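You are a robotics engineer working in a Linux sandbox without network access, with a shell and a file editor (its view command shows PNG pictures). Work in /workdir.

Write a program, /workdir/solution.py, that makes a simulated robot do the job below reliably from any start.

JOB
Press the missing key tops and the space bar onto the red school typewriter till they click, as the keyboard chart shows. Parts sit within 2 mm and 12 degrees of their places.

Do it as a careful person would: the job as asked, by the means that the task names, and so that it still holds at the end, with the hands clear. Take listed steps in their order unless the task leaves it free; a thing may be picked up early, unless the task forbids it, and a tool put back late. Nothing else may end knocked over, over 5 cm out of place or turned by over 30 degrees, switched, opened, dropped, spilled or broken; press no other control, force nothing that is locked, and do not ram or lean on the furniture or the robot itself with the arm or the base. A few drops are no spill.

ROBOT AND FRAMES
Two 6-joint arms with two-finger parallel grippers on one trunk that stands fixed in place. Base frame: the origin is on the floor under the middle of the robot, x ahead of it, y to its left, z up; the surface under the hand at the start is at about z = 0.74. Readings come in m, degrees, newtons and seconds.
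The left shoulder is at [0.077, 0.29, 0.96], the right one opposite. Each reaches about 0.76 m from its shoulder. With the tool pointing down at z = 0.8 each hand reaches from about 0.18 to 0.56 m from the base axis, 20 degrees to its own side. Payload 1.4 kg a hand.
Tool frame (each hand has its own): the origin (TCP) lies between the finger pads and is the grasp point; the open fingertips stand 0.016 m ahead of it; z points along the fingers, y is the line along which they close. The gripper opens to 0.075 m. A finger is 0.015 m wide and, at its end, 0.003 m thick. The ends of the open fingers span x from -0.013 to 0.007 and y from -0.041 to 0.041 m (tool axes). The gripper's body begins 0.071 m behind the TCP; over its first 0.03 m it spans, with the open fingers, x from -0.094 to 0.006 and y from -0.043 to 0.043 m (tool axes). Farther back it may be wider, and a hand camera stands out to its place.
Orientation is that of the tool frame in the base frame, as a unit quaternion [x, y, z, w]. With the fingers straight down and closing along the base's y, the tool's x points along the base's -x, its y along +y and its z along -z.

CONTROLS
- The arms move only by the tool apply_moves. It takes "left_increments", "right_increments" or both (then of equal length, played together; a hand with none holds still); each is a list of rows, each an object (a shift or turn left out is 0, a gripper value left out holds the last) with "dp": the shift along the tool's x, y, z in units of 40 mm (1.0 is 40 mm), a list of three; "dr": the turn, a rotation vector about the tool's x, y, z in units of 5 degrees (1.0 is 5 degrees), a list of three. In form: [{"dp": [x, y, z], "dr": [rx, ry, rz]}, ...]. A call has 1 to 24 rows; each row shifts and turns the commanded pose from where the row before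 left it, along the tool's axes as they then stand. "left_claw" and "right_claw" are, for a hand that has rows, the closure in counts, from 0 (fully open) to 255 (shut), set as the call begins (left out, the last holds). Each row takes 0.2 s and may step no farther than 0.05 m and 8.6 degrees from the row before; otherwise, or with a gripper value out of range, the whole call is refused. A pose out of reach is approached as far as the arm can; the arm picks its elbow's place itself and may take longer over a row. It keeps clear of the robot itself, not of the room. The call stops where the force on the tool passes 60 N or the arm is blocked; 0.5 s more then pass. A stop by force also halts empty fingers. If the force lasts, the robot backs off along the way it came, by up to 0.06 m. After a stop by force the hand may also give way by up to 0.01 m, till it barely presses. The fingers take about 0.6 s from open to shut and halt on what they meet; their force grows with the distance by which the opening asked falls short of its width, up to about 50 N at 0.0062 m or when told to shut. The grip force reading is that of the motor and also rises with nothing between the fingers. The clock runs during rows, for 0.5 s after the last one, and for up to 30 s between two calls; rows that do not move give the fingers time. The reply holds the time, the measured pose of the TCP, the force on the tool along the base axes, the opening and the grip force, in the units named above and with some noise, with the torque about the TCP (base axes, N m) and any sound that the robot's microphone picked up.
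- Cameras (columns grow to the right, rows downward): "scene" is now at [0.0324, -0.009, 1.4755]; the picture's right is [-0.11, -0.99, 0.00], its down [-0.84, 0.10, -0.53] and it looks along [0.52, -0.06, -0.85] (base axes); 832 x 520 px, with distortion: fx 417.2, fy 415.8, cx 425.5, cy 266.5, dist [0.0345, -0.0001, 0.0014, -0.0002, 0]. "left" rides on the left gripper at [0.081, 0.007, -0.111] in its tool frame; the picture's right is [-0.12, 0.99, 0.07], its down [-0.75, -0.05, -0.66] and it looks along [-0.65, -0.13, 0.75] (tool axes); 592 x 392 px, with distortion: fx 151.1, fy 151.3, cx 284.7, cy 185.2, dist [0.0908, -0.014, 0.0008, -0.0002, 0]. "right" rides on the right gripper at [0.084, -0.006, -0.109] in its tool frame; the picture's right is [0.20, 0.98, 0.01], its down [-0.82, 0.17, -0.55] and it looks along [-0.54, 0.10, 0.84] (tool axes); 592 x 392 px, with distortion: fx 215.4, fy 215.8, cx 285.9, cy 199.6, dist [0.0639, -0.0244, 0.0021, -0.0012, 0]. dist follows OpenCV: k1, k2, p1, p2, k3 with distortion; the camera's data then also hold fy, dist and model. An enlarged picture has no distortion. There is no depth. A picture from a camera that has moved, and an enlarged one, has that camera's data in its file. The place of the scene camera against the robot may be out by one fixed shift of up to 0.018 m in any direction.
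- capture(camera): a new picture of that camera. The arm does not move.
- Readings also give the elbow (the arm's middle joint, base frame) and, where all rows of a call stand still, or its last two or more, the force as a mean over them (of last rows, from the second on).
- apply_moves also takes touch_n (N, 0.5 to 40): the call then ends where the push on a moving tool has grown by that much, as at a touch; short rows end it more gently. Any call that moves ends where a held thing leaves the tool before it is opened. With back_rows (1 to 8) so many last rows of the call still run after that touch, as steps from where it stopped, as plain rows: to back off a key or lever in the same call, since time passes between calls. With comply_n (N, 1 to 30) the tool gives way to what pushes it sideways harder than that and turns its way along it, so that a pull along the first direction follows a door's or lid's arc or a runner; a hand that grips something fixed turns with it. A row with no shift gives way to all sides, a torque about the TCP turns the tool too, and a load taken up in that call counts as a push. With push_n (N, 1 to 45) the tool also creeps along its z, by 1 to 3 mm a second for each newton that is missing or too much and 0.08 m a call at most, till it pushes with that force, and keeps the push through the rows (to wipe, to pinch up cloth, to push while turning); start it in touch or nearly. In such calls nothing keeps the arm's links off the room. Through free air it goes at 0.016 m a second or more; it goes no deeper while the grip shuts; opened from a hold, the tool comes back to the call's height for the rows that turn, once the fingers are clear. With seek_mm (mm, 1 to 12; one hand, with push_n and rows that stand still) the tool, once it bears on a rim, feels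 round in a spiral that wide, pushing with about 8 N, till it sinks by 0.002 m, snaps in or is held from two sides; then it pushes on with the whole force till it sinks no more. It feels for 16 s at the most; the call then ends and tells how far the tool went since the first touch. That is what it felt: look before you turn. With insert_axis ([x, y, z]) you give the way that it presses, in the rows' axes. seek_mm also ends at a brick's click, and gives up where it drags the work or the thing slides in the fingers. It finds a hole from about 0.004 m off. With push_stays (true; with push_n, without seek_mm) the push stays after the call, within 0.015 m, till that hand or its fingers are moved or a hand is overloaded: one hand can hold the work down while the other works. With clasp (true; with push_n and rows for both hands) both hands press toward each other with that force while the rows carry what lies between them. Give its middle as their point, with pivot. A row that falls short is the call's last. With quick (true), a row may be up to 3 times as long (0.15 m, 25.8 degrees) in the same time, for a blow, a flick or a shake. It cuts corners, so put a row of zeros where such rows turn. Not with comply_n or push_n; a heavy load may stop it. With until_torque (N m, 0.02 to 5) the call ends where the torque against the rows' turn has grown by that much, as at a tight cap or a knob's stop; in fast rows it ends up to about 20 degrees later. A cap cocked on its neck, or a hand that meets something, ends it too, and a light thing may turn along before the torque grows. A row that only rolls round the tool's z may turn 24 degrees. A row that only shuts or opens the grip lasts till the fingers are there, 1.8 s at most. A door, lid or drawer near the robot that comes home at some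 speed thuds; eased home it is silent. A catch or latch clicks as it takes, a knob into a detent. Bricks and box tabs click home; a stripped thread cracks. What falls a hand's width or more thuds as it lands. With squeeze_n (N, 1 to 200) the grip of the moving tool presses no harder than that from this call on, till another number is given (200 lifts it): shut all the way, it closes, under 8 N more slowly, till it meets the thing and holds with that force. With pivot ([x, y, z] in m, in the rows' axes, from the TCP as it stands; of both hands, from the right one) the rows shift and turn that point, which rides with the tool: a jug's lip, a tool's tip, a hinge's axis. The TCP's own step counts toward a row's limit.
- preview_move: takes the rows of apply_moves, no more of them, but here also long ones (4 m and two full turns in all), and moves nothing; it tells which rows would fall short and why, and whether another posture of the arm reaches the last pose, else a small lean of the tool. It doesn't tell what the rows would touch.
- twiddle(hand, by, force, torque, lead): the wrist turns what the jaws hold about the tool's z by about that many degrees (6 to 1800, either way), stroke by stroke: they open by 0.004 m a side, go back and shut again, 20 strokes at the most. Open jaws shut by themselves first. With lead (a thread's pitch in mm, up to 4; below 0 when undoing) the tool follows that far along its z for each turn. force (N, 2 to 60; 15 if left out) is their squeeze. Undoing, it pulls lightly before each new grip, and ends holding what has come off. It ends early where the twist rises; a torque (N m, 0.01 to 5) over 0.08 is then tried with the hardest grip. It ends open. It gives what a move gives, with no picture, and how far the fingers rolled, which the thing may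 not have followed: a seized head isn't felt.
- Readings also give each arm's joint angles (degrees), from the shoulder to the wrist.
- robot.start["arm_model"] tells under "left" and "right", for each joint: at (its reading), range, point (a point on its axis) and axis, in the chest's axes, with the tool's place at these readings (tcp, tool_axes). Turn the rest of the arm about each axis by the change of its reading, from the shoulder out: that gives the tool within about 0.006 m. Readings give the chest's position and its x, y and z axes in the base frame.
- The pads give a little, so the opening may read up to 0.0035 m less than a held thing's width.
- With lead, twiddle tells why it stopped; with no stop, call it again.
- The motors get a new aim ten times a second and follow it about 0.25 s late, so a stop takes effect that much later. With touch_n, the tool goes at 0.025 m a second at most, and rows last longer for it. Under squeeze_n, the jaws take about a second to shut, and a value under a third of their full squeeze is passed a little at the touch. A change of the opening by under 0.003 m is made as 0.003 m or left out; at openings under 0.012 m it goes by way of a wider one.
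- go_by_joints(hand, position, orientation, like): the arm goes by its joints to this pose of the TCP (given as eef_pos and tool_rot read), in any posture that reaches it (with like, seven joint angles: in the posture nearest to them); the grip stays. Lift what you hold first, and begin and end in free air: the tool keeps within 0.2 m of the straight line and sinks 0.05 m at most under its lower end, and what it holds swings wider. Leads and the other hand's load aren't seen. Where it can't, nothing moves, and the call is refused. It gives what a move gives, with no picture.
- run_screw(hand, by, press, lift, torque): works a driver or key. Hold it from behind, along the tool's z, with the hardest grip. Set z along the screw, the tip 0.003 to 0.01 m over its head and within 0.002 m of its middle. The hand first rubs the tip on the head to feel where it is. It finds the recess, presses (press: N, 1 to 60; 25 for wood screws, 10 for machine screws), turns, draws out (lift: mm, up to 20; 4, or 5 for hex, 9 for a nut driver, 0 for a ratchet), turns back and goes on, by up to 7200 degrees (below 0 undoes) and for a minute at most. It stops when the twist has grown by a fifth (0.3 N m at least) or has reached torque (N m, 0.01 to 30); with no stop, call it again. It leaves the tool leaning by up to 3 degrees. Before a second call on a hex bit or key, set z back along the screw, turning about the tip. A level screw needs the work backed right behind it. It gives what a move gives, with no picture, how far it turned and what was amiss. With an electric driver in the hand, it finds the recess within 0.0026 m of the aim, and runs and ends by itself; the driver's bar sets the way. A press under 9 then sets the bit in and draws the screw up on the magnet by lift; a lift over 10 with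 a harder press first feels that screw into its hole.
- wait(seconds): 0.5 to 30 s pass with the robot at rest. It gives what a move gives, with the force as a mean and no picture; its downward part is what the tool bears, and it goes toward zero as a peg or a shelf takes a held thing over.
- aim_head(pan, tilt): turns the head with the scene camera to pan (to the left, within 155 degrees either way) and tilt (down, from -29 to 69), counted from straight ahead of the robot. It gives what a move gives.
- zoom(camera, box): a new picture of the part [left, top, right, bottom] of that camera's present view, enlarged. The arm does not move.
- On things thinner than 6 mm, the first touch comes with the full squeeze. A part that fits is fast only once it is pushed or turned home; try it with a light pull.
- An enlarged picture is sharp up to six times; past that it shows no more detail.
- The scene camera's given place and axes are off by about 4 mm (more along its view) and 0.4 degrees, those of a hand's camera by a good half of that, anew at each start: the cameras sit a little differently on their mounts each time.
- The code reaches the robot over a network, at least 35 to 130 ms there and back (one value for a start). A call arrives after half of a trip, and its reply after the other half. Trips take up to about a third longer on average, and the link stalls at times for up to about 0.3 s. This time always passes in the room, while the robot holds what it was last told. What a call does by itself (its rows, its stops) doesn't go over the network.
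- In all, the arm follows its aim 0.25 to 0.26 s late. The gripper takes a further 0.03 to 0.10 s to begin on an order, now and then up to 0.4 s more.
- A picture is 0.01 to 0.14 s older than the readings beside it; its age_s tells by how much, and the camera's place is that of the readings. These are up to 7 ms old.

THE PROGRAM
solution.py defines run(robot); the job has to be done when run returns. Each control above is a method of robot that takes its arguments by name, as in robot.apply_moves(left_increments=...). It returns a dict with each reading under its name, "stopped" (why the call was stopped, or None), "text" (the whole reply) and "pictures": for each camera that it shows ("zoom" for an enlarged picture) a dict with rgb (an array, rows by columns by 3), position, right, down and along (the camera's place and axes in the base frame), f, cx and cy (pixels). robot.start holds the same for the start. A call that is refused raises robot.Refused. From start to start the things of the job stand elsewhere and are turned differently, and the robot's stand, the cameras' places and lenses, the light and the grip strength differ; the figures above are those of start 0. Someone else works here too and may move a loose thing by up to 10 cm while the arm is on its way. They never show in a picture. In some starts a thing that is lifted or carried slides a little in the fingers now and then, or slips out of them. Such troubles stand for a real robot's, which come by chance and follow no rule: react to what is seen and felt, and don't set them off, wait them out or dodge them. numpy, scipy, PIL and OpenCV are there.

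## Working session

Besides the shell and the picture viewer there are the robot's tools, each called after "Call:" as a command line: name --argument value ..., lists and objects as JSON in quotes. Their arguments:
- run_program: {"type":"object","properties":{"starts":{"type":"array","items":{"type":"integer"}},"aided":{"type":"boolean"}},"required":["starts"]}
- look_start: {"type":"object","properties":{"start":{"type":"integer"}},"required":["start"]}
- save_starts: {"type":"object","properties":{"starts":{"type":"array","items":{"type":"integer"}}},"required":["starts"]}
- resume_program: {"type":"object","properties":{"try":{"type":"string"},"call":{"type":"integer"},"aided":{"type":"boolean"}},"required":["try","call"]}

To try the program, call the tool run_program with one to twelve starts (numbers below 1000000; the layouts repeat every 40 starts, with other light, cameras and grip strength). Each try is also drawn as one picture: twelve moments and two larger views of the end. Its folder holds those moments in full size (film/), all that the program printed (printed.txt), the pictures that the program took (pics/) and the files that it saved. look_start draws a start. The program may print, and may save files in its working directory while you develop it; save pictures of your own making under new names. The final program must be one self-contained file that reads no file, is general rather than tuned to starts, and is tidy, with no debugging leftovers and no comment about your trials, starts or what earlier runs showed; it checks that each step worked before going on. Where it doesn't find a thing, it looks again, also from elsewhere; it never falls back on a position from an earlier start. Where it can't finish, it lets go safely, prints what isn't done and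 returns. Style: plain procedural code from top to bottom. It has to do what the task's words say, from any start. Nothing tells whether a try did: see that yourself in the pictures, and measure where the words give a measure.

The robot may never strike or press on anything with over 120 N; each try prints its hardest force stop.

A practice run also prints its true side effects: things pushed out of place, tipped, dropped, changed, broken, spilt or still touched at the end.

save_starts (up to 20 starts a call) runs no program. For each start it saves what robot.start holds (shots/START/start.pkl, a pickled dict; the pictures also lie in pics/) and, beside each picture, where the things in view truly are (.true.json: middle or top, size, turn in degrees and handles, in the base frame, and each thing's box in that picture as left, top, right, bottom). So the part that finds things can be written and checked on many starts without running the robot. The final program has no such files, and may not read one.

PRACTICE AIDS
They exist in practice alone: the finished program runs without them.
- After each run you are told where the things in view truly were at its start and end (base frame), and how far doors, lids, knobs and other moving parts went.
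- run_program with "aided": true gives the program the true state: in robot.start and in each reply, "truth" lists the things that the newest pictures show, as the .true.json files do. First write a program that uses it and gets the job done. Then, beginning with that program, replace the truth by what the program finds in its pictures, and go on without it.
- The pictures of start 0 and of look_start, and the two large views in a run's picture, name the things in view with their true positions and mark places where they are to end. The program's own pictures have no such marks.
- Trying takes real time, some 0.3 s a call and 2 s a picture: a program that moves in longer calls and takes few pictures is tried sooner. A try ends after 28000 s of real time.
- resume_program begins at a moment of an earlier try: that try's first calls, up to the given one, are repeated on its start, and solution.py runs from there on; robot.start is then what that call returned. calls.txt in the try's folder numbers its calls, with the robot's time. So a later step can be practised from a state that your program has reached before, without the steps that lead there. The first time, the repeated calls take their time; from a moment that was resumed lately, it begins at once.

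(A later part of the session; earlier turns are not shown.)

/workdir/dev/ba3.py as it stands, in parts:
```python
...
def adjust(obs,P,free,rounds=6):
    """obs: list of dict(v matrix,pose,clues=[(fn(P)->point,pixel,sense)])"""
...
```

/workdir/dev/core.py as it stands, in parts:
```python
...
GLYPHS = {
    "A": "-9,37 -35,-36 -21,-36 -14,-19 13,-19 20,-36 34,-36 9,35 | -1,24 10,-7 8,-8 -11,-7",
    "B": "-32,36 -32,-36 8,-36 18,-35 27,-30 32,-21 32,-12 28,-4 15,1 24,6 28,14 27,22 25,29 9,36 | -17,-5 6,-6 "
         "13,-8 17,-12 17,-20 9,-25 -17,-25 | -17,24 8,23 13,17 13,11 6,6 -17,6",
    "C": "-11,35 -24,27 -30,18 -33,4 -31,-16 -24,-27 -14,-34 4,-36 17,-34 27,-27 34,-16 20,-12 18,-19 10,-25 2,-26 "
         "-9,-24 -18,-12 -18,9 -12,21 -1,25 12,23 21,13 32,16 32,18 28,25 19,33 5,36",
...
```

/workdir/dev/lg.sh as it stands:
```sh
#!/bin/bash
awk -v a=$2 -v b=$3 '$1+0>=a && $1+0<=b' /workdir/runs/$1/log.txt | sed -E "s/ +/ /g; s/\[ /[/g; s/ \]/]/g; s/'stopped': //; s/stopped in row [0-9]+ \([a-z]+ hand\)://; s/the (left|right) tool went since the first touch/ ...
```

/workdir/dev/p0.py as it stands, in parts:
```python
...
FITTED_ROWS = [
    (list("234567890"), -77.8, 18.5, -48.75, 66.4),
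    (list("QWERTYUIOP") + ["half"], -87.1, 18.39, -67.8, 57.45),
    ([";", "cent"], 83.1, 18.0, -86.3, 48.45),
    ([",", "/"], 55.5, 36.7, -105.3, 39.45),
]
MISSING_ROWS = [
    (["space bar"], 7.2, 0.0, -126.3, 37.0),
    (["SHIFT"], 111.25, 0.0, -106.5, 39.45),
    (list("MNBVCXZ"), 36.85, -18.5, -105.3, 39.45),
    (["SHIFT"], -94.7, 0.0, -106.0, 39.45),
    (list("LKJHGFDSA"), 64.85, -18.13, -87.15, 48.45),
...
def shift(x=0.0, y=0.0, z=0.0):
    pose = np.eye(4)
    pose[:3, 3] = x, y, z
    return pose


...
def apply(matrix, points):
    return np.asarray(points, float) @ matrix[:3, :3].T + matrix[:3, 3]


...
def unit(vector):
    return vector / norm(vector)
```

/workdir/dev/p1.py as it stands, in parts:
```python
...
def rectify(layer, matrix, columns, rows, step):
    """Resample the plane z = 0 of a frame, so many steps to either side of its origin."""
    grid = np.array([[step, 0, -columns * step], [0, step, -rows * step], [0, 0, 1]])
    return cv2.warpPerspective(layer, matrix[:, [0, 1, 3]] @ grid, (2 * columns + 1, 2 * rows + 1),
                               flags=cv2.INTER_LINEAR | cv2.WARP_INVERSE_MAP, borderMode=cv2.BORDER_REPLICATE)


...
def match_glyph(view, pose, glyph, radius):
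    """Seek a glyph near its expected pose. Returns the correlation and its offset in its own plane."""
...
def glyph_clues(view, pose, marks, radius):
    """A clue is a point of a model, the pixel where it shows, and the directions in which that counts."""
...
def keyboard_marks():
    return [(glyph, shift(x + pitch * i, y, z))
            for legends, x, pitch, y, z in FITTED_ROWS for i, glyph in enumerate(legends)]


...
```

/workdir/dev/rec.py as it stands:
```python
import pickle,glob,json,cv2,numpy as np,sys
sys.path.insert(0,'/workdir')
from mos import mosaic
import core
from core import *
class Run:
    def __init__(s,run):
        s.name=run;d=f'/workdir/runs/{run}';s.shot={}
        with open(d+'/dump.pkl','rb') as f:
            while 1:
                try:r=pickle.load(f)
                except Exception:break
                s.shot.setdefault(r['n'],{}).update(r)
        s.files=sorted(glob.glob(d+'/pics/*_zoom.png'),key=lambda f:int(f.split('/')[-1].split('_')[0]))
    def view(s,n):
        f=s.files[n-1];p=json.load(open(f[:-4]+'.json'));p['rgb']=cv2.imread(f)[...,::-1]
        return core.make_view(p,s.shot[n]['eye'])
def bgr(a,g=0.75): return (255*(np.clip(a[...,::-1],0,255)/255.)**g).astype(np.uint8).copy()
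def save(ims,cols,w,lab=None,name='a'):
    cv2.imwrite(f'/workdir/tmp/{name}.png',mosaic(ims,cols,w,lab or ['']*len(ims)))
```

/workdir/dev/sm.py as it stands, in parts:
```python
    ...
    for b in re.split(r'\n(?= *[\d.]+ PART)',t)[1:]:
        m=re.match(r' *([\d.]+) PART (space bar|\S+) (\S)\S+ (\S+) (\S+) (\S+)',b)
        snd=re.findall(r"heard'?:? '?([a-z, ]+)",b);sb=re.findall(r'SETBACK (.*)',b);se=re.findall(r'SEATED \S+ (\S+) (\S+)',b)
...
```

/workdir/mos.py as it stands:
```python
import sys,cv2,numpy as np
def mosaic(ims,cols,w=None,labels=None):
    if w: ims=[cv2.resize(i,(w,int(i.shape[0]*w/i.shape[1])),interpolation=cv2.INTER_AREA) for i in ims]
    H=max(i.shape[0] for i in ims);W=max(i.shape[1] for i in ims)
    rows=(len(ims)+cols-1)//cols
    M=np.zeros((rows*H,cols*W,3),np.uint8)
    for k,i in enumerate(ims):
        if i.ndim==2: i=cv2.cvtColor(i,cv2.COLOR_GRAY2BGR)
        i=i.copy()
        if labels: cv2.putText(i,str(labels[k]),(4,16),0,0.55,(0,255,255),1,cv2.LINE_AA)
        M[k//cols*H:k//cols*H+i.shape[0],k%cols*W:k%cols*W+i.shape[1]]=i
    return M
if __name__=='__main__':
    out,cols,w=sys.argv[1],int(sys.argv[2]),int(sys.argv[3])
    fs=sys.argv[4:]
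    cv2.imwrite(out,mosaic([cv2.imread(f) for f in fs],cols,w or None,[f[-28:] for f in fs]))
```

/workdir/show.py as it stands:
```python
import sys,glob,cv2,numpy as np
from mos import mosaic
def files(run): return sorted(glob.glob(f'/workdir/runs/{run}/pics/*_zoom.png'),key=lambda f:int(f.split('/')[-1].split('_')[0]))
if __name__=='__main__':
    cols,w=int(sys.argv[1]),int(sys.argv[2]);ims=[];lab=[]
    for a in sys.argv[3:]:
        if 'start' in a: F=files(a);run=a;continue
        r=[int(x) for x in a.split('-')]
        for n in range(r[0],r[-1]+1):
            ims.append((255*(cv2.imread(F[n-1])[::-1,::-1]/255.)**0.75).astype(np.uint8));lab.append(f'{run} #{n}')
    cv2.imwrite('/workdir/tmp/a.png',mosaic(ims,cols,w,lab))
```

View /workdir/tmp/a.png

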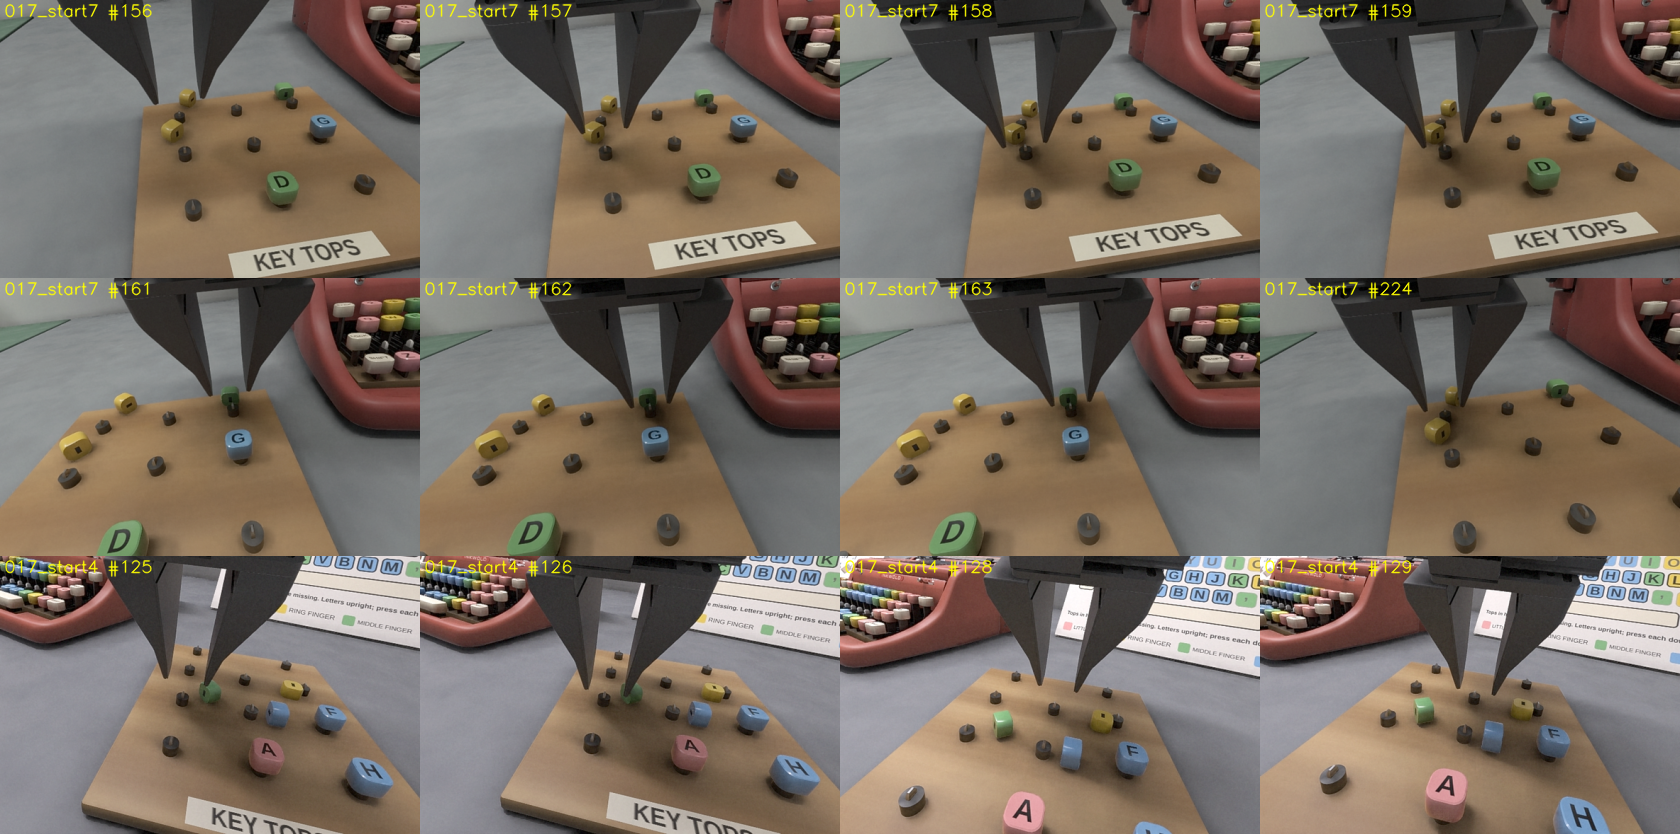

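```bash
cd /workdir/dev && cat > ev.py <<'E'
from rec import *
import re
for pat in sys.argv[1:]:
  for d in sorted(glob.glob('/workdir/runs/'+pat)):
    R=Run(d.split('/')[-1]);t=open(d+'/log.txt').read();cur={};what={};p=''
    for l in t.splitlines():
        m=re.search(r'PART (space bar|\S+)',l)
        if m:p=m[1]
        for n in re.findall(r'#(\d+)',l):cur[int(n)]=p;what[int(n)]=' '.join(l.split()[:2])
    last={};print('==',R.name)
    for n,s in R.shot.items():
        ev=[]
        for q in s.get('truth') or []:
            k=q['name'].replace('letter ','').replace(' key top','').upper()
            if 'RACK' in k or k=='SHIFT':continue
            c=np.array(q['centre'])*1000
            if k in last:
                c0,n0=last[k]
                if norm(c-c0)>4 and not any(cur.get(j,'').upper()==k for j in range(n0,n+1)): ev.append('%s %s t%d(#%d)'%(k[-10:],np.round(c-c0).astype(int).tolist(),q['tilt'],n0))
            last[k]=c,n
        if ev:print(' #%d'%n,cur.get(n),what.get(n),*ev)
E
python3 ev.py '017_*'
```

```text
== 017_start1
 #37 SHIFT 71.2 approach TYPEWRITER [-1, 8, 0] t0(#36) X [-21, -14, -2] t135(#36) B [-27, -102, -4] t90(#36)
 #41 SHIFT 76.2 gripped X [4, -3, -4] t180(#40)
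 #75 V 154.3 LOST TYPEWRITER [3, -15, 0] t0(#74)
 #273 S 587.9 gripped Z [-2, -7, -2] t90(#272)
== 017_start10
 #179 L 336.1 approach D [21, 1, -4] t90(#178) G [29, -3, -6] t180(#178) K [21, 7, -4] t90(#178)
 #196 J 375.7 approach X [458, 88, -958] t0(#195)
 #269 A 525.6 approach F [-200, 179, -961] t0(#268)
== 017_start11
 #151 C 348.1 approach V [-5, -2, 0] t90(#150)
 #168 C 371.1 align V [4, -3, -2] t90(#167)
 #172 C 394.4 SEATED SPACE BAR [-5, 2, 0] t27(#171)
 #176 Z 410.9 approach F [-23, -6, -6] t180(#175) J [29, 5, -6] t180(#175)
 #225 K 505.4 gripped G [17, 5, -3] t90(#224)
== 017_start2
 #84 M 183.8 align TYPEWRITER [17, 10, 0] t0(#83) SPACE BAR [17, 9, 0] t0(#83)
 #349 A 757.2 pushed TYPEWRITER [6, 4, 0] t0(#348) SPACE BAR [4, 8, 0] t0(#348) S [7, 6, 0] t0(#348) D [6, 6, 0] t0(#348) F [5, 7, 0] t0(#348) G [5, 6, 0] t0(#348) H [4, 6, 0] t0(#348) J [4, 6, 0] t0(#348) K [4, 5, 0] t0(#348) L [3, 6, 0] t0(#348) Z [7, 8, 0] t0(#348) X [6, 7, 0] t0(#348) C [6, 7, 0] t0(#348) V [5, 7, 0] t0(#348) B [4, 7, 0] t0(#348)
 #350 A 760.5 SEATED SPACE BAR [-1, -5, 0] t0(#349) S [-2, -4, 0] t0(#349) D [-2, -4, 0] t0(#349) F [-1, -4, 0] t0(#349) G [-1, -4, 0] t0(#349) J [-1, -4, 0] t0(#349) Z [-2, -5, 0] t0(#349) X [-2, -4, 0] t0(#349) C [-1, -4, 0] t0(#349) V [-1, -5, 0] t0(#349)
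== 017_start3
 #133 S 274.3 SEATED D [-4, 4, 0] t0(#132) G [-4, 3, 0] t0(#132) K [-4, 2, 0] t0(#132) L [-5, 1, 0] t0(#132) Z [-4, 5, 0] t90(#132) V [-4, 3, 0] t0(#132)
== 017_start4
 #88 B 177.6 gripped J [1, -15, -4] t90(#87) X [-1, -35, -6] t180(#87) C [13, -16, -4] t90(#87)
== 017_start40
 #321 A 630.8 SEATED TYPEWRITER [-1, -4, 4] t2(#320) SPACE BAR [-1, -8, 10] t2(#320) S [-4, -7, 8] t5(#320) D [-3, -7, 8] t2(#320) F [-3, -7, 8] t2(#320) G [-2, -7, 8] t2(#320) H [-1, -7, 8] t2(#320) J [-1, -7, 8] t2(#320) K [0, -7, 8] t2(#320) L [1, -7, 8] t2(#320) Z [-4, -7, 9] t2(#320) X [-4, -8, 9] t2(#320) C [-3, -8, 9] t2(#320) V [-3, -7, 9] t2(#320) B [-2, -8, 9] t2(#320)
== 017_start45
 #314 A 657.8 SEATED SPACE BAR [-1, -4, 0] t0(#313) D [-2, -4, 0] t0(#313) Z [-2, -4, 0] t90(#313) V [-1, -4, 0] t0(#313)
== 017_start6
== 017_start7
 #147 SHIFT 285.0 gripped S [22, -10, -4] t90(#146) K [15, -1, -4] t90(#146) L [23, 5, -4] t90(#146)
== 017_start8
== 017_start9
```

```bash
cd /workdir && dev/lg.sh 017_start7 280 286; dev/lg.sh 017_start4 172 178; dev/lg.sh 017_start11 502 506; dev/lg.sh 017_start10 324.6 337; grep -n -A4 -B3 " 28[3-5]\.[0-9] s" runs/017_start7/calls.txt | head -12; python3 show.py 4 420 017_start7 146 147 017_start4 87 88 017_start11 224 225 017_start10 178 179 017_start11 174-176 017_start10 125
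```

```text
 280.0 align 0 [0.06 0.46 -1.22] [-0.07 0.22 0.02] #143 (13, 13, 63, 68, 0.04) [-0.0, -0.3, 0.3]
 280.9 align 0 [1.47 0.16 0.13] [0.37 -0.11 -0.21] #144 (12, 12, 64, 67, 0.04) [-1.2, -0.0, 0.0]
 281.7 align 0 [0.79 0.03 0.99] [0.05 -0.16 0.05] #145 (13, 13, 65, 69, 0.04) [0.0, 0.3, -0.0]
 282.6 align 0 [-0.49 -0.05 0.47] [0.1 -0.1 0.09] #146 (13, 13, 63, 66, 0.04) [-0.5, -0.3, -0.2]
 285.0 gripped 15.5 16.55 32.2 [2.87 -0.71 14.62] [0.16 0.2 0.06] #147 (8, 9, 65, 65, 0.05) [-0.1, 1.3, -0.0]
 172.4 approach 35 #84 (5, 5, 53, 53, 0.08) [4.8, -3.1, -1.9]
 172.4 on peg 0.94 [0.06 -0.06 0.]
 173.7 align 10 [-0.85 -0.07 0.69] [-0.22 0.25 0.46] #85 (5, 5, 55, 55, 0.08) [-0.2, -0.3, 0.2]
 174.9 align 0 [-0.2 0.42 0.9] [0.21 0.12 0.14] #86 (5, 5, 52, 52, 0.09) [-0.1, -0.3, 0.0]
 175.8 align 0 [0.03 0.05 -0.18] [0.22 0.11 0.11] #87 (5, 5, 52, 52, 0.09) [0.1, -0.1, -0.1]
 177.6 gripped 14.1 14.07 40.3 [5.78 2.49 13.77] [-0.56 0.95 0.] #88 (1, 1, 54, 54, 0.14) [-0.4, 0.3, -0.2]
 502.1 align 0 [1.22 -0.34 0.29] [-0.05 -0.17 -0.17] #222 (3, 4, 47, 50, 0.09) [-1.3, 0.4, 0.2]
 503.0 align 0 [0.68 -0.46 -1.34] [-0.16 -0.18 -0.12] #223 (4, 4, 48, 51, 0.08) [-0.9, 0.1, -0.1]
 503.8 align 0 [-0.73 0.28 -0.39] [0.22 0.19 0.06] #224 (4, 4, 49, 51, 0.08) [0.8, 0.3, 0.6]
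 505.4 gripped 13.5 13.46 34.0 [4.78 0.04 12.74] [0.21 0.7 -0.31] #225 (2, 2, 46, 47, 0.1) [-0.9, -0.5, -0.1]
 327.2 approach 35 #176 (6, 6, 58, 60, 0.08) [-4.7, -1.5, -0.9]
 327.2 on peg 0.97 [0.05 -0. 0.]
 328.6 align 10 [1.1 -1.57 1.21] [0. 0.17 -0.26] #177 (10, 13, 64, 64, 0.05) [-0.9, -0.2, -1.0]
 329.7 align 0 [-0.75 -0.66 0.02] [-0.17 -0.14 -0.19] #178 (12, 12, 82, 82, 0.04) [0.9, -0.1, -0.2]
 333.1 SETBACK the fingers did not close on it
 333.1 []
 334.6 PART L left 35 0.0 28.0 [64.85 -87.15] 9.46
 336.1 approach 35 #179 (9, 9, 55, 57, 0.07) [-1.2, 1.8, -0.7]
 336.1 on peg 0.96 [0.29 -0.19 0.]
299-299 281.8 s zoom
300-300 282.6 s apply_moves
301-301 282.7 s zoom
302:302 285.0 s apply_moves
303:303 285.0 s zoom
304-304 286.8 s apply_moves
305-305 288.8 s apply_moves
306-306 288.9 s zoom
307-307 290.1 s apply_moves
```

View /workdir/tmp/a.png

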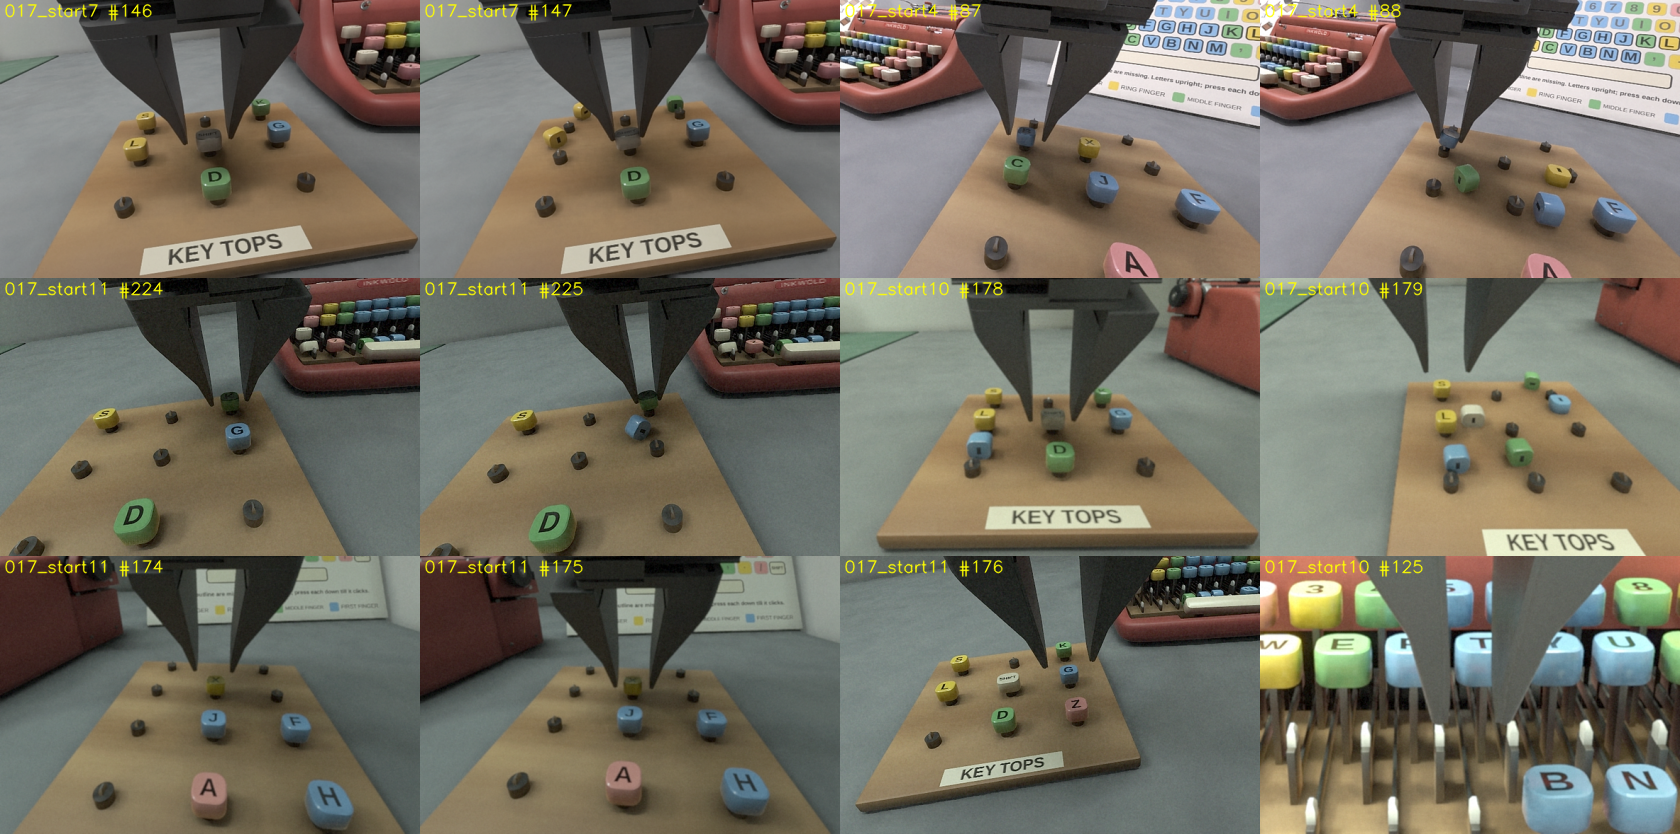

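```bash
cd /workdir && dev/lg.sh 017_start10 265 283; dev/lg.sh 017_start10 446 463.2; cat > dev/cr.py <<'E'
from rec import *
# crops round the centre of interest, facing the camera: cols run n n ...
cols=int(sys.argv[1]);ims=[];lab=[];half=26
for a in sys.argv[2:]:
    if 'start' in a: R=Run(a);continue
    if a[0]=='h': half=float(a[1:]);continue
    r=[int(x) for x in a.split('-')]
    for n in range(r[0],r[-1]+1):
        s=R.shot[n];v=R.view(n)
        P=s['held'] if 'held' in s else (s['pose'] if s['pose'] is not None else s['prior'])@shift(*s['centre'])
        c=P[:3,3];z=unit(v.eye-c);x=unit(np.cross([0,0,1],z));F=shift(*c);F[:3,:3]=np.transpose([x,np.cross(z,x),z])
        im=bgr(rectify(v.rgb,v.matrix@F,140,120,half/140))[::-1].copy();cv2.drawMarker(im,(140,120),(0,255,0),0,6);ims.append(im);lab.append('%s #%d'%(R.name[9:],n))
save(ims,cols,min(280,1680//cols),lab)
E
cd dev; python3 cr.py 6 017_start10 148 149 152 154 155 156 231 232 235-238 017_start45 136 140 141 142 197 198 017_start2 72 75 76 77 267 268
```

```text
 266.7 gripped 12.9 13.41 51.2 [1.59 -0.57 13.07] [0.04 0.03 0.2] #146 (4, 4, 30, 30, 0.09) [0.6, -0.1, -0.1]
 271.0 approach 45 #147 (25, 28, 0, 0, 0.1) [4.9, 2.8, -7.6]
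 272.6 align 18 [1.65 0.44 -0.4] [0.4 0.18 -0.46] #148 (21, 23, 0, 0, 0.08) [-2.1, -0.1, -0.7]
 272.6 held #149 12.9 0.8 [-0.11 0.42 0.]
 273.8 align 7.5 [0.87 0.47 0.89] [-0.01 -0.01 -0.08] #150 (20, 23, 0, 0, 0.08) [-0.6, -0.2, -0.5]
 274.7 align 7.5 [0.81 0.53 -0.68] [-0.09 -0.04 -0.08] #151 (19, 22, 0, 0, 0.08) [-1.2, -1.0, 0.2]
 275.7 align 7.5 [0.11 1.21 -0.5] [0.01 0.03 -0.12] #152 (19, 22, 0, 0, 0.08) [-0.9, -0.3, 0.4]
 276.6 align 7.5 [0.44 0.02 -1.66] [-0.16 -0.1 -0.05] #153 (20, 22, 0, 0, 0.08) [-0.2, -0.1, 0.6]
 277.6 align 7.5 [0.4 0.06 -1.08] [-0.13 -0.09 -0.05] #154 (20, 22, 0, 0, 0.08) [0.2, 0.1, -0.1]
 278.5 align 2.2 [-0.04 -0.53 0.22] [0.18 0.02 0.35] #155 (19, 21, 0, 0, 0.08) [-0.2, -0.1, -0.1]
 278.5 pushed [-0.04 -0.53 1.86] [0.18 0.02 0.35] [1.2, 1.4, -0.2] 12.9 #155 (19, 21, 0, 0, 0.08) [-0.2, -0.1, -0.1]
 280.3 released [1.6, 1.1, -0.4] 12.9 14.8 13.5
 282.5 SEATED X False 0.34 [0.01 2.82 0.] #156 (23, 26, 0, 0, 0.09) [2.1, 0.6, 1.4]
 282.5 PART X left 35 0.0 28.0 [-55.65 -105.3] 8.55
 447.6 gripped 12.9 13.41 42.6 [1.43 -0.1 13.13] [0.18 -0.15 -0.03] #229 (8, 8, 55, 55, 0.08) [1.0, -0.1, -0.1]
 452.6 approach 45 #230 (24, 30, 0, 0, 0.08) [1.7, 0.9, -2.6]
 454.1 align 18 [0.15 1.35 0.33] [0.02 0.14 -0.46] #231 (22, 27, 0, 0, 0.07) [-1.4, -0.2, -1.4]
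 454.1 held #232 12.9 0.76 [0.01 -0.24 0.]
 455.4 align 7.5 [1. 1.19 -0.67] [0.03 -0.24 -0.15] #233 (20, 25, 0, 0, 0.06) [-1.5, -0.9, 0.0]
 456.3 align 7.5 [1.03 0.73 -2.14] [-0.07 -0.29 0.21] #234 (20, 25, 0, 0, 0.06) [-0.1, -0.1, 0.6]
 457.3 align 7.5 [0.27 0.36 -1.09] [-0.1 -0. 0.29] #235 (19, 24, 0, 0, 0.06) [-0.5, -0.3, 0.5]
 458.2 align 2.2 [-0.12 0.46 2.63] [0.26 0.08 -0.15] #236 (18, 24, 0, 0, 0.06) [-0.5, -0.7, -0.5]
 459.1 align 2.2 [-0.15 -0.69 1.01] [0.16 0.03 -0.06] #237 (19, 24, 0, 0, 0.06) [0.2, 0.2, -0.5]
 459.1 pushed [-0.15 -0.69 2.65] [0.16 0.03 -0.06] [0.6, 1.5, 4.4] 12.9 #237 (19, 24, 0, 0, 0.06) [0.2, 0.2, -0.5]
 461.0 released [0.7, 1.3, 1.3] 12.9 13.7 0.8
 463.2 SEATED F False 0.48 [0.19 2.59 0.] #238 (23, 29, 0, 0, 0.07) [1.4, 0.6, 1.5]
 463.2 PART F left 35 0.0 28.0 [-25.8 -87.15] 12.07
```

View /workdir/tmp/a.png

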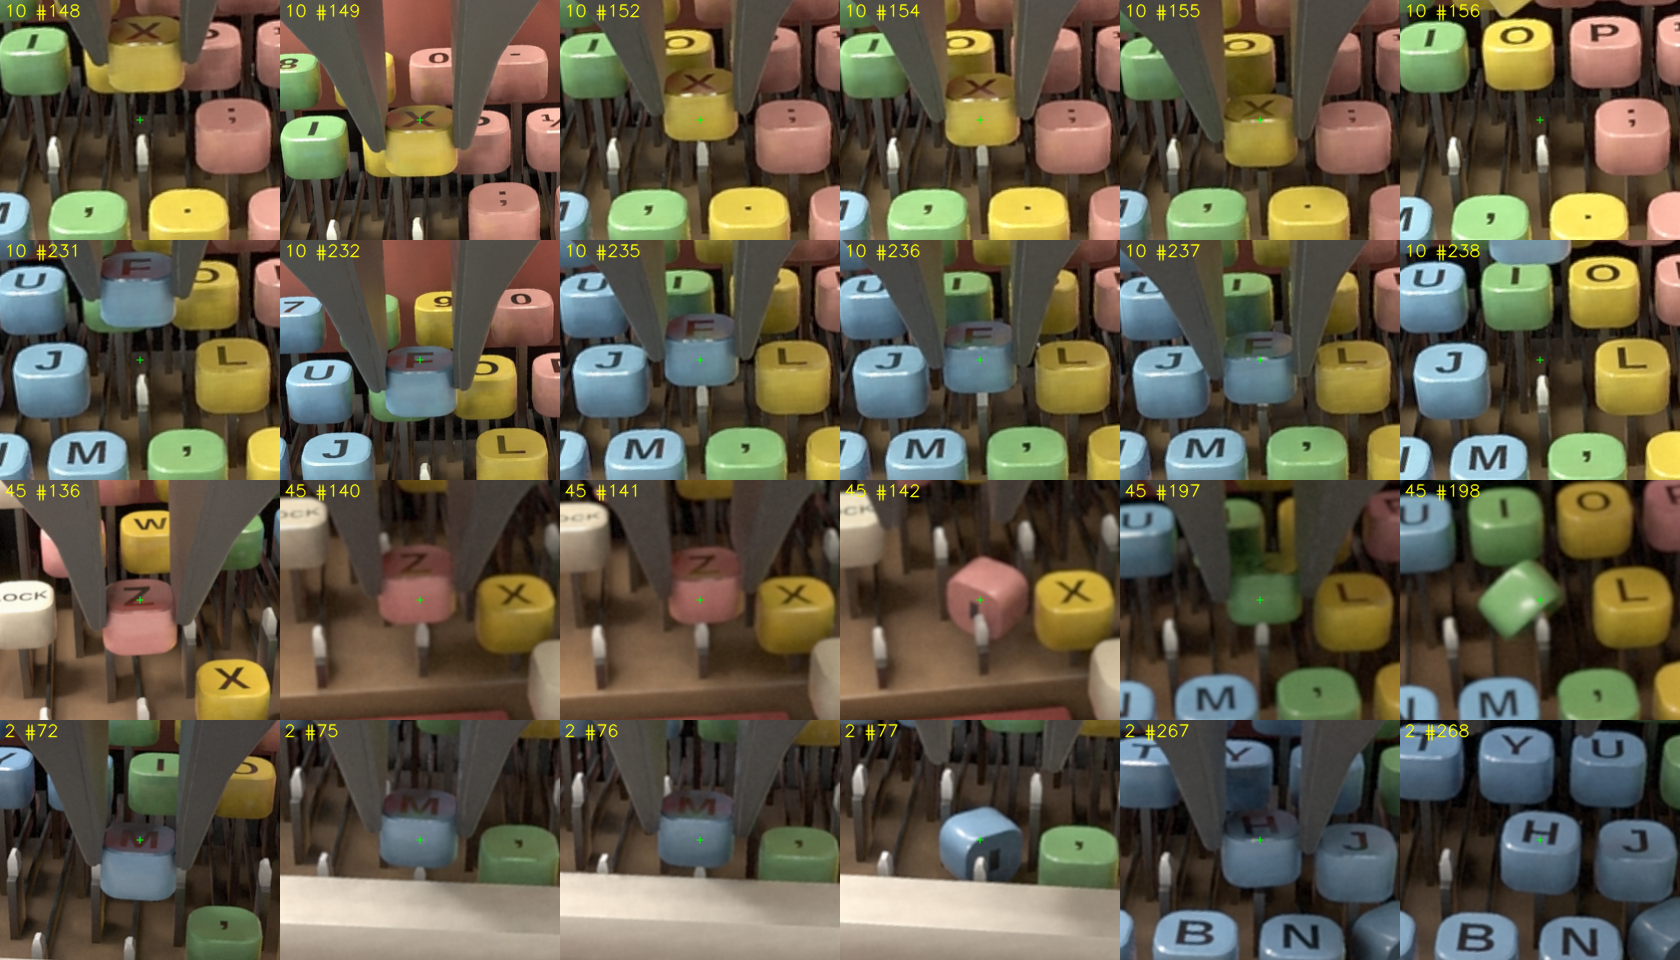

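```bash
cd /workdir/dev && cat > ba4.py <<'E'
from ba3 import *
allP=[]
for run in sys.argv[1:]:
    R=Run(run);obs=[];P={}
    rows=FITTED_ROWS+MISSING_ROWS[1:];key={}
    for r,(L,x,p,y,z) in enumerate(rows):
        P.update({'x%d'%r:x,'y%d'%r:y,'z%d'%r:z,'p%d'%r:p})
        for i,g in enumerate(L):key[(g,round(x+p*i))]=(r,i)
    ns=[n for n,s in R.shot.items() if 'back' in s and not s['back'] and s['pose'] is not None]
    for n in ns:
        s=R.shot[n];v=R.view(n);cl=[]
        for m in keyboard_marks()+s['parts']:
            k=key.get((m[0],round(m[1][0,3])))
            if k:
                for c in glyph_clues(v,s['pose'],[m],2.5): cl.append((lambda P,r=k[0],i=k[1]:(P['x%d'%r]+P['p%d'%r]*i,P['y%d'%r],P['z%d'%r]),c[1],c[2],m[0]))
        obs.append(dict(v=SimpleNamespace(matrix=v.matrix),pose=s['pose'],clues=cl))
    import io,contextlib
    with contextlib.redirect_stdout(io.StringIO()) as f: adjust(obs,P,[k for k in P if k[1]!='1'])
    print(run,f.getvalue().splitlines()[5]);allP.append(P)
for r in range(8): print(rows[r][0][0],rows[r][1:],[np.array([P[c+str(r)] for P in allP]).round(2).tolist() for c in 'xpyz'])
E
python3 ba4.py 017_start40 017_start9 017_start7 017_start2; cat > t3.py <<'E'
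from rec import *
ims=[];lab=[]
for d in sorted(glob.glob('/workdir/runs/017_*')):
    R=Run(d.split('/')[-1]);out=[]
    for n,s in R.shot.items():
        if 'held' in s and s['name'] in GLYPHS:
            v=R.view(n);sc,o=match_glyph(v,s['held'],s['name'],5);out.append('%s%+.1f'%(s['name'][:2],o[1]) if sc>.6 else '?')
            if sc<.6 or norm(o)>1.1:
                ray=unit(apply(inv(s['held']),v.eye));x=unit(np.cross([0,0,1],ray));F=np.eye(4);F[:3,:3]=np.transpose([x,np.cross(ray,x),ray])
                im=bgr(rectify(v.rgb,v.matrix@s['held']@F@shift(y=-4),110,110,.125))[::-1].copy();cv2.drawMarker(im,(110,78),(0,255,0),0,6);ims.append(im);lab.append('%s #%d %.1f'%(R.name[9:],n,o[1]))
    print(R.name[9:],*out)
save(ims[:50],10,168,lab[:50])
E
python3 t3.py
```

```text
017_start40 5 0.181 0.415
017_start9 5 0.189 0.394
017_start7 5 0.19 0.426
017_start2 5 0.174 0.409
2 (-77.8, 18.5, -48.75, 66.4) [[-77.71, -77.71, -77.71, -77.71], [18.49, 18.49, 18.49, 18.49], [-48.71, -48.75, -48.76, -48.74], [66.4, 66.41, 66.39, 66.38]]
Q (-87.1, 18.39, -67.8, 57.45) [[-87.1, -87.1, -87.1, -87.1], [18.39, 18.39, 18.39, 18.39], [-67.8, -67.8, -67.8, -67.8], [57.45, 57.45, 57.45, 57.45]]
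; (83.1, 18.0, -86.3, 48.45) [[83.12, 83.1, 83.16, 83.11], [17.95, 17.96, 17.97, 17.94], [-86.35, -86.41, -86.26, -86.39], [48.48, 48.51, 48.46, 48.49]]
, (55.5, 36.7, -105.3, 39.45) [[55.49, 55.51, 55.55, 55.49], [36.75, 36.73, 36.76, 36.76], [-105.26, -105.28, -105.13, -105.25], [39.5, 39.52, 39.45, 39.49]]
SHIFT (111.25, 0.0, -106.5, 39.45) [[111.02, 110.98, 111.07, 111.05], [0.0, 0.0, 0.0, 0.0], [-106.1, -106.2, -106.25, -106.11], [39.66, 39.68, 39.78, 39.59]]
M (36.85, -18.5, -105.3, 39.45) [[36.91, 36.97, 36.99, 36.96], [-18.48, -18.5, -18.5, -18.49], [-105.02, -105.03, -104.94, -104.95], [39.55, 39.54, 39.54, 39.55]]
SHIFT (-94.7, 0.0, -106.0, 39.45) [[-94.09, -94.7, -94.15, -94.09], [0.0, 0.0, 0.0, 0.0], [-106.23, -106.0, -106.14, -106.23], [39.46, 39.45, 39.51, 39.55]]
L (64.85, -18.13, -87.15, 48.45) [[64.97, 64.99, 64.99, 64.96], [-18.13, -18.14, -18.13, -18.13], [-86.32, -86.35, -86.29, -86.36], [48.48, 48.49, 48.48, 48.51]]
1 SH+0.4 M+0.1 V+0.4 C+0.2 SH+1.7 ? ? K+0.3 J-0.1 H+0.0 G+2.5 F-0.4 F+2.5 D+0.2 ? A-2.2
10 SH-0.3 M+0.5 N+0.3 ? ? ? X+0.4 Z-0.2 L+1.1 ? ? F-0.2 S+0.3 A+0.8
11 SH+0.3 M+0.1 N+0.9 B+0.4 V+0.5 C+1.0 ? C-1.0 Z+0.4 SH+0.8 L+1.1 ? H+0.1 ? H+0.1 H+0.2 D+0.6 S+0.6 A+0.2
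2 SH-0.2 M+0.3 N+0.6 B+1.6 V+0.6 C+2.4 C+3.6 X+0.9 ? SH+0.3 L+0.4 L-0.2 ? ? H-0.7 H+3.1 G-0.3 F-0.8 D+0.9 ? A+0.6
3 N-0.0 V-0.0 Z-0.1 L+0.5 K+0.7 G-0.1 D-0.1 S+0.2
4 SH-0.3 M+0.2 N+0.9 ? V+0.4 Z+0.2 SH+0.3 L+1.2 K-0.0 H+0.4 G+0.1 F-0.3 D+1.2 S+0.8 A+0.3 A+0.1
40 SH-0.4 M+1.3 N+0.4 B+3.7 V+0.0 C-1.5 X-0.1 Z+0.1 SH+0.4 L+1.7 K+1.5 J+0.1 H-0.4 G+0.2 F-0.9 D+0.6 S+0.4 A+1.7
45 SH+0.2 M+1.3 N+0.8 B+1.0 V+0.4 C+0.6 X-0.0 Z+1.4 SH+1.2 L+0.3 ? J+0.5 H+0.7 G+0.3 F+0.2 F+2.1 D+1.1 S+0.6 A-0.0
6
7 SH+0.4 M+0.1 N+1.0 B+1.0 V+0.9 C+0.6 X+1.1 Z+0.1 SH+1.8 J+2.9 ? G+0.3 F-0.2 D+0.1 A+0.0 A+4.3
8 SH+0.0 M+0.3 B+1.0 ? ? H+0.5 F+0.5 ?
9 SH+0.5 M+0.5 N+0.2 B+0.5 V+0.1 C+0.8 X-0.0 Z+0.1 SH+1.9 L+1.5 L+1.6 L-1.0 K-0.7 J+0.2 H-0.3 G-0.3 F+0.3 D+0.2 S-0.2 A+0.7
```

View /workdir/tmp/a.png

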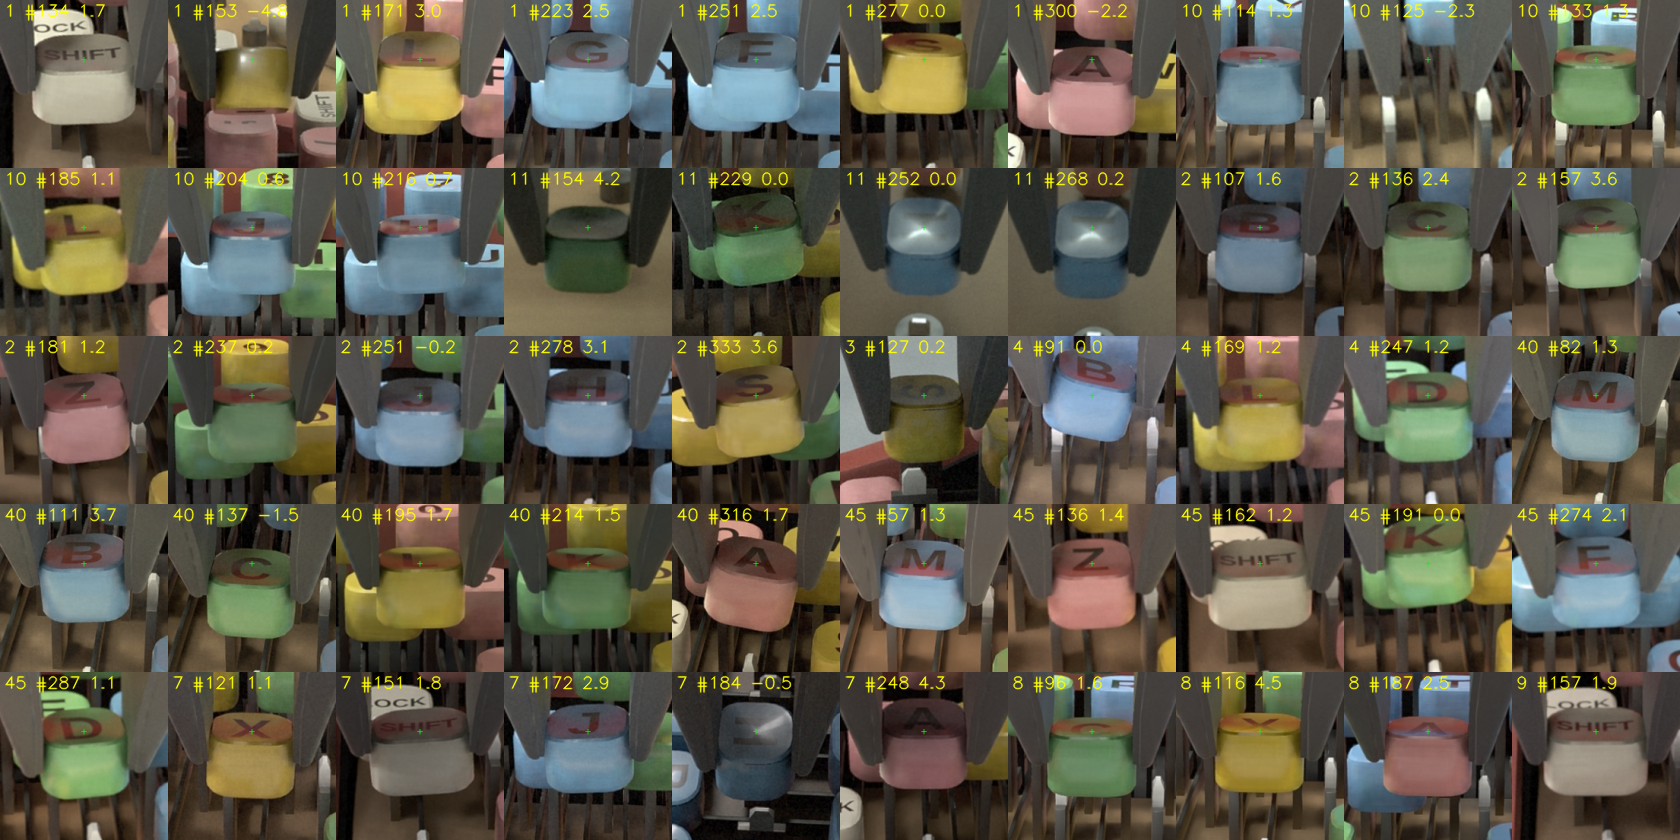

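```bash
cd /workdir/dev && dev=1 && ./lg.sh 017_start6 0 80 110 | grep -v peg | tail -22; ./lg.sh 017_start1 36 72 130; ./lg.sh 017_start10 52 63 130; cd ..; python3 show.py 4 420 017_start1 27 31 33 36 017_start10 33 38 39 40
```

```text
 47.9 spot #34 spot_rack 0.57
 47.9 spot #35 spot_rack 0.49
 52.8 spot #36 spot_rack 0.51
 52.8 spot #37 spot_rack 0.51
 52.8 spot #38 spot_rack 0.51
 52.8 spot #39 spot_rack 0.49
 52.8 spot #40 spot_rack 0.47
 52.8 spot #41 spot_rack 0.5
 58.6 approach 75 #42 (9, 9, 60, 60, 0.07) [-5.7, -2.9, -1.4]
 58.6 sight #43 0.97 [1.07 0.7 0.]
 60.0 approach 40 #44 (9, 9, 58, 58, 0.06) [-1.2, -1.2, -0.4]
 60.0 sight #45 0.96 [1.05 0.76 0.]
 61.4 approach 12 #46 (9, 9, 54, 54, 0.05) [0.4, -0.6, -0.0]
 61.4 sight #47 0.94 [1.01 0.86 0.]
 63.5 ! {" the force on the tool changed by as much as was asked; the commanded pose now lies on the row's lin
 64.3 touch 1.0213 size 0.9497 [-1.1, -0.6, 4.4] #48 (8, 8, 51, 51, 0.05) [-1.1, -0.4, -0.7]
 72.1 ! {'right hand out of reach, approached as far as the arm can': 'row 17 (row 17: joint 4 at its end (1 i
 72.1 approach 75 #49 (8, 9, 58, 58, 0.12) [8.3, 15.1, 5.3]
 73.2 ! {'right hand out of reach, approached as far as the arm can': 'row 2 (row 2: joint 4 at its end (1 is 
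 73.2 approach 75 #50 (6, 8, 53, 53, 0.14) [0.1, -1.1, 0.2]
 74.3 ! {'right hand out of reach, approached as far as the arm can': 'row 2 (row 2: joint 4 at its end (1 is 
 74.3 approach 75 #51 (6, 8, 54, 54, 0.13) [-1.2, -0.6, 1.0]
 36.0 approach 12 #23 (10, 10, 51, 51, 0.05) [-0.2, -1.8, 0.5]
 36.0 sight #24 0.82 [-0.14 2.24 0.]
 37.8 ! {" the force on the tool changed by as much as was asked; the commanded pose now lies on the row's line, as far along as t
 38.6 touch 1.0637 size 0.9119 [-2.1, -0.2, 4.0] #25 (11, 11, 51, 51, 0.04) [-0.2, -0.9, -0.8]
 45.4 approach 75 #26 (8, 9, 30, 30, 0.09) [-9.6, -2.3, 0.3]
 45.4 sight #27 0.95 [2.28 5.23 0.]
 46.9 approach 40 #28 (9, 9, 32, 32, 0.07) [-2.3, -0.3, 0.7]
 46.9 sight #29 0.96 [2.26 5.24 0.]
 48.4 approach 12 #30 (9, 9, 32, 32, 0.06) [-0.5, -1.2, 0.2]
 48.4 sight #31 0.92 [2.24 5.44 0.]
 50.7 ! {" the force on the tool changed by as much as was asked; the commanded pose now lies on the row's line, as far along as t
 51.5 touch 1.0326 size 0.9393 [-0.2, 0.1, 5.8] #32 (9, 9, 32, 32, 0.06) [-2.3, -2.5, -1.5]
 53.1 size 0.9254
 53.1 PART space bar right 35 -90.0 10.0 [7.2 -126.3] 3.41
 56.9 approach 35 #33 (16, 16, 34, 34, 0.14) [-0.5, 3.0, 2.3]
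 58.2 align 10 [0.64 0.5 2.] [-0.14 0.04 -0.11] #34 (16, 16, 32, 32, 0.13) [-0.9, -0.8, -1.0]
 59.4 align 0 [0.53 0.22 0.31] [-0.17 0.02 -0.13] #35 (15, 15, 28, 28, 0.14) [-0.4, -0.4, -0.2]
 61.1 gripped 13.1 13.88 36.2 [1.43 -0.28 12.29] [-0.13 -0.04 0.09] #36 (16, 16, 28, 28, 0.13) [0.1, -0.1, 0.0]
 67.3 ! {' the force on the tool passed its limit at 60 N (the readings are from after the stop); ', 'stops so far': '1, the harde
 67.3 SETBACK the hand met something on its way
 67.3 [{'name': 'space bar', 'centre': [0.427, -0.364, 0.768], 'size': [0.117, 0.014, 0.01], 'yaw': 114.0, 'tilt': 0, 'foot_top_z'
 68.9 ! {'stops so far': '1, the hardest at 60 N'}
 68.9 PART SHIFT right 35 0.0 28.0 [111.25 -106.5] 3.58
 71.2 ! {'stops so far': '1, the hardest at 60 N'}
 71.2 approach 35 #37 (3, 4, 53, 54, 0.1) [5.7, -3.4, 4.3]
 71.2 on peg 0.94 [-0.22 0.07 0.]
 52.1 approach 45 #33 (14, 14, 46, 46, 0.12) [4.2, -4.5, 4.6]
 53.5 align 18 [1.26 -4.42 2.64] [0.35 -0.2 -0.25] #34 (16, 16, 47, 47, 0.09) [-2.5, 4.1, -3.9]
 54.4 align 18 [1.48 -0.24 2.19] [0.46 -0.25 -0.32] #35 (14, 14, 44, 45, 0.1) [-1.3, 0.1, 0.4]
 55.7 align 7.5 [1.17 -0.21 0.9] [-0.06 -0.24 -0.24] #37 (13, 15, 48, 48, 0.1) [-0.4, 0.8, -0.7]
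 56.6 align 7.5 [0.02 -0.59 -2.28] [-0.11 0.12 0.21] #38 (13, 14, 47, 47, 0.1) [0.3, -0.1, 0.4]
 57.5 align 7.5 [0.13 0.31 0.39] [0.01 0.12 0.2] #39 (14, 14, 46, 48, 0.1) [-0.0, -0.2, -0.2]
 58.7 align 2.2 [0.06 -0.41 0.28] [-0.03 0.11 0.21] #40 (13, 14, 47, 47, 0.1) [-0.6, 0.7, 0.4]
 58.7 pushed [0.06 -0.41 1.92] [-0.03 0.11 0.21] [4.5, 0.2, -1.2] 13.3 #40 (13, 14, 47, 47, 0.1) [-0.6, 0.7, 0.4]
 60.5 released [-2.5, -1.0, -0.4] 13.3 15.2 0.0
 62.7 PART space bar right 11.56 -90.0 20.0 [7.2 -126.3] 3.14
```

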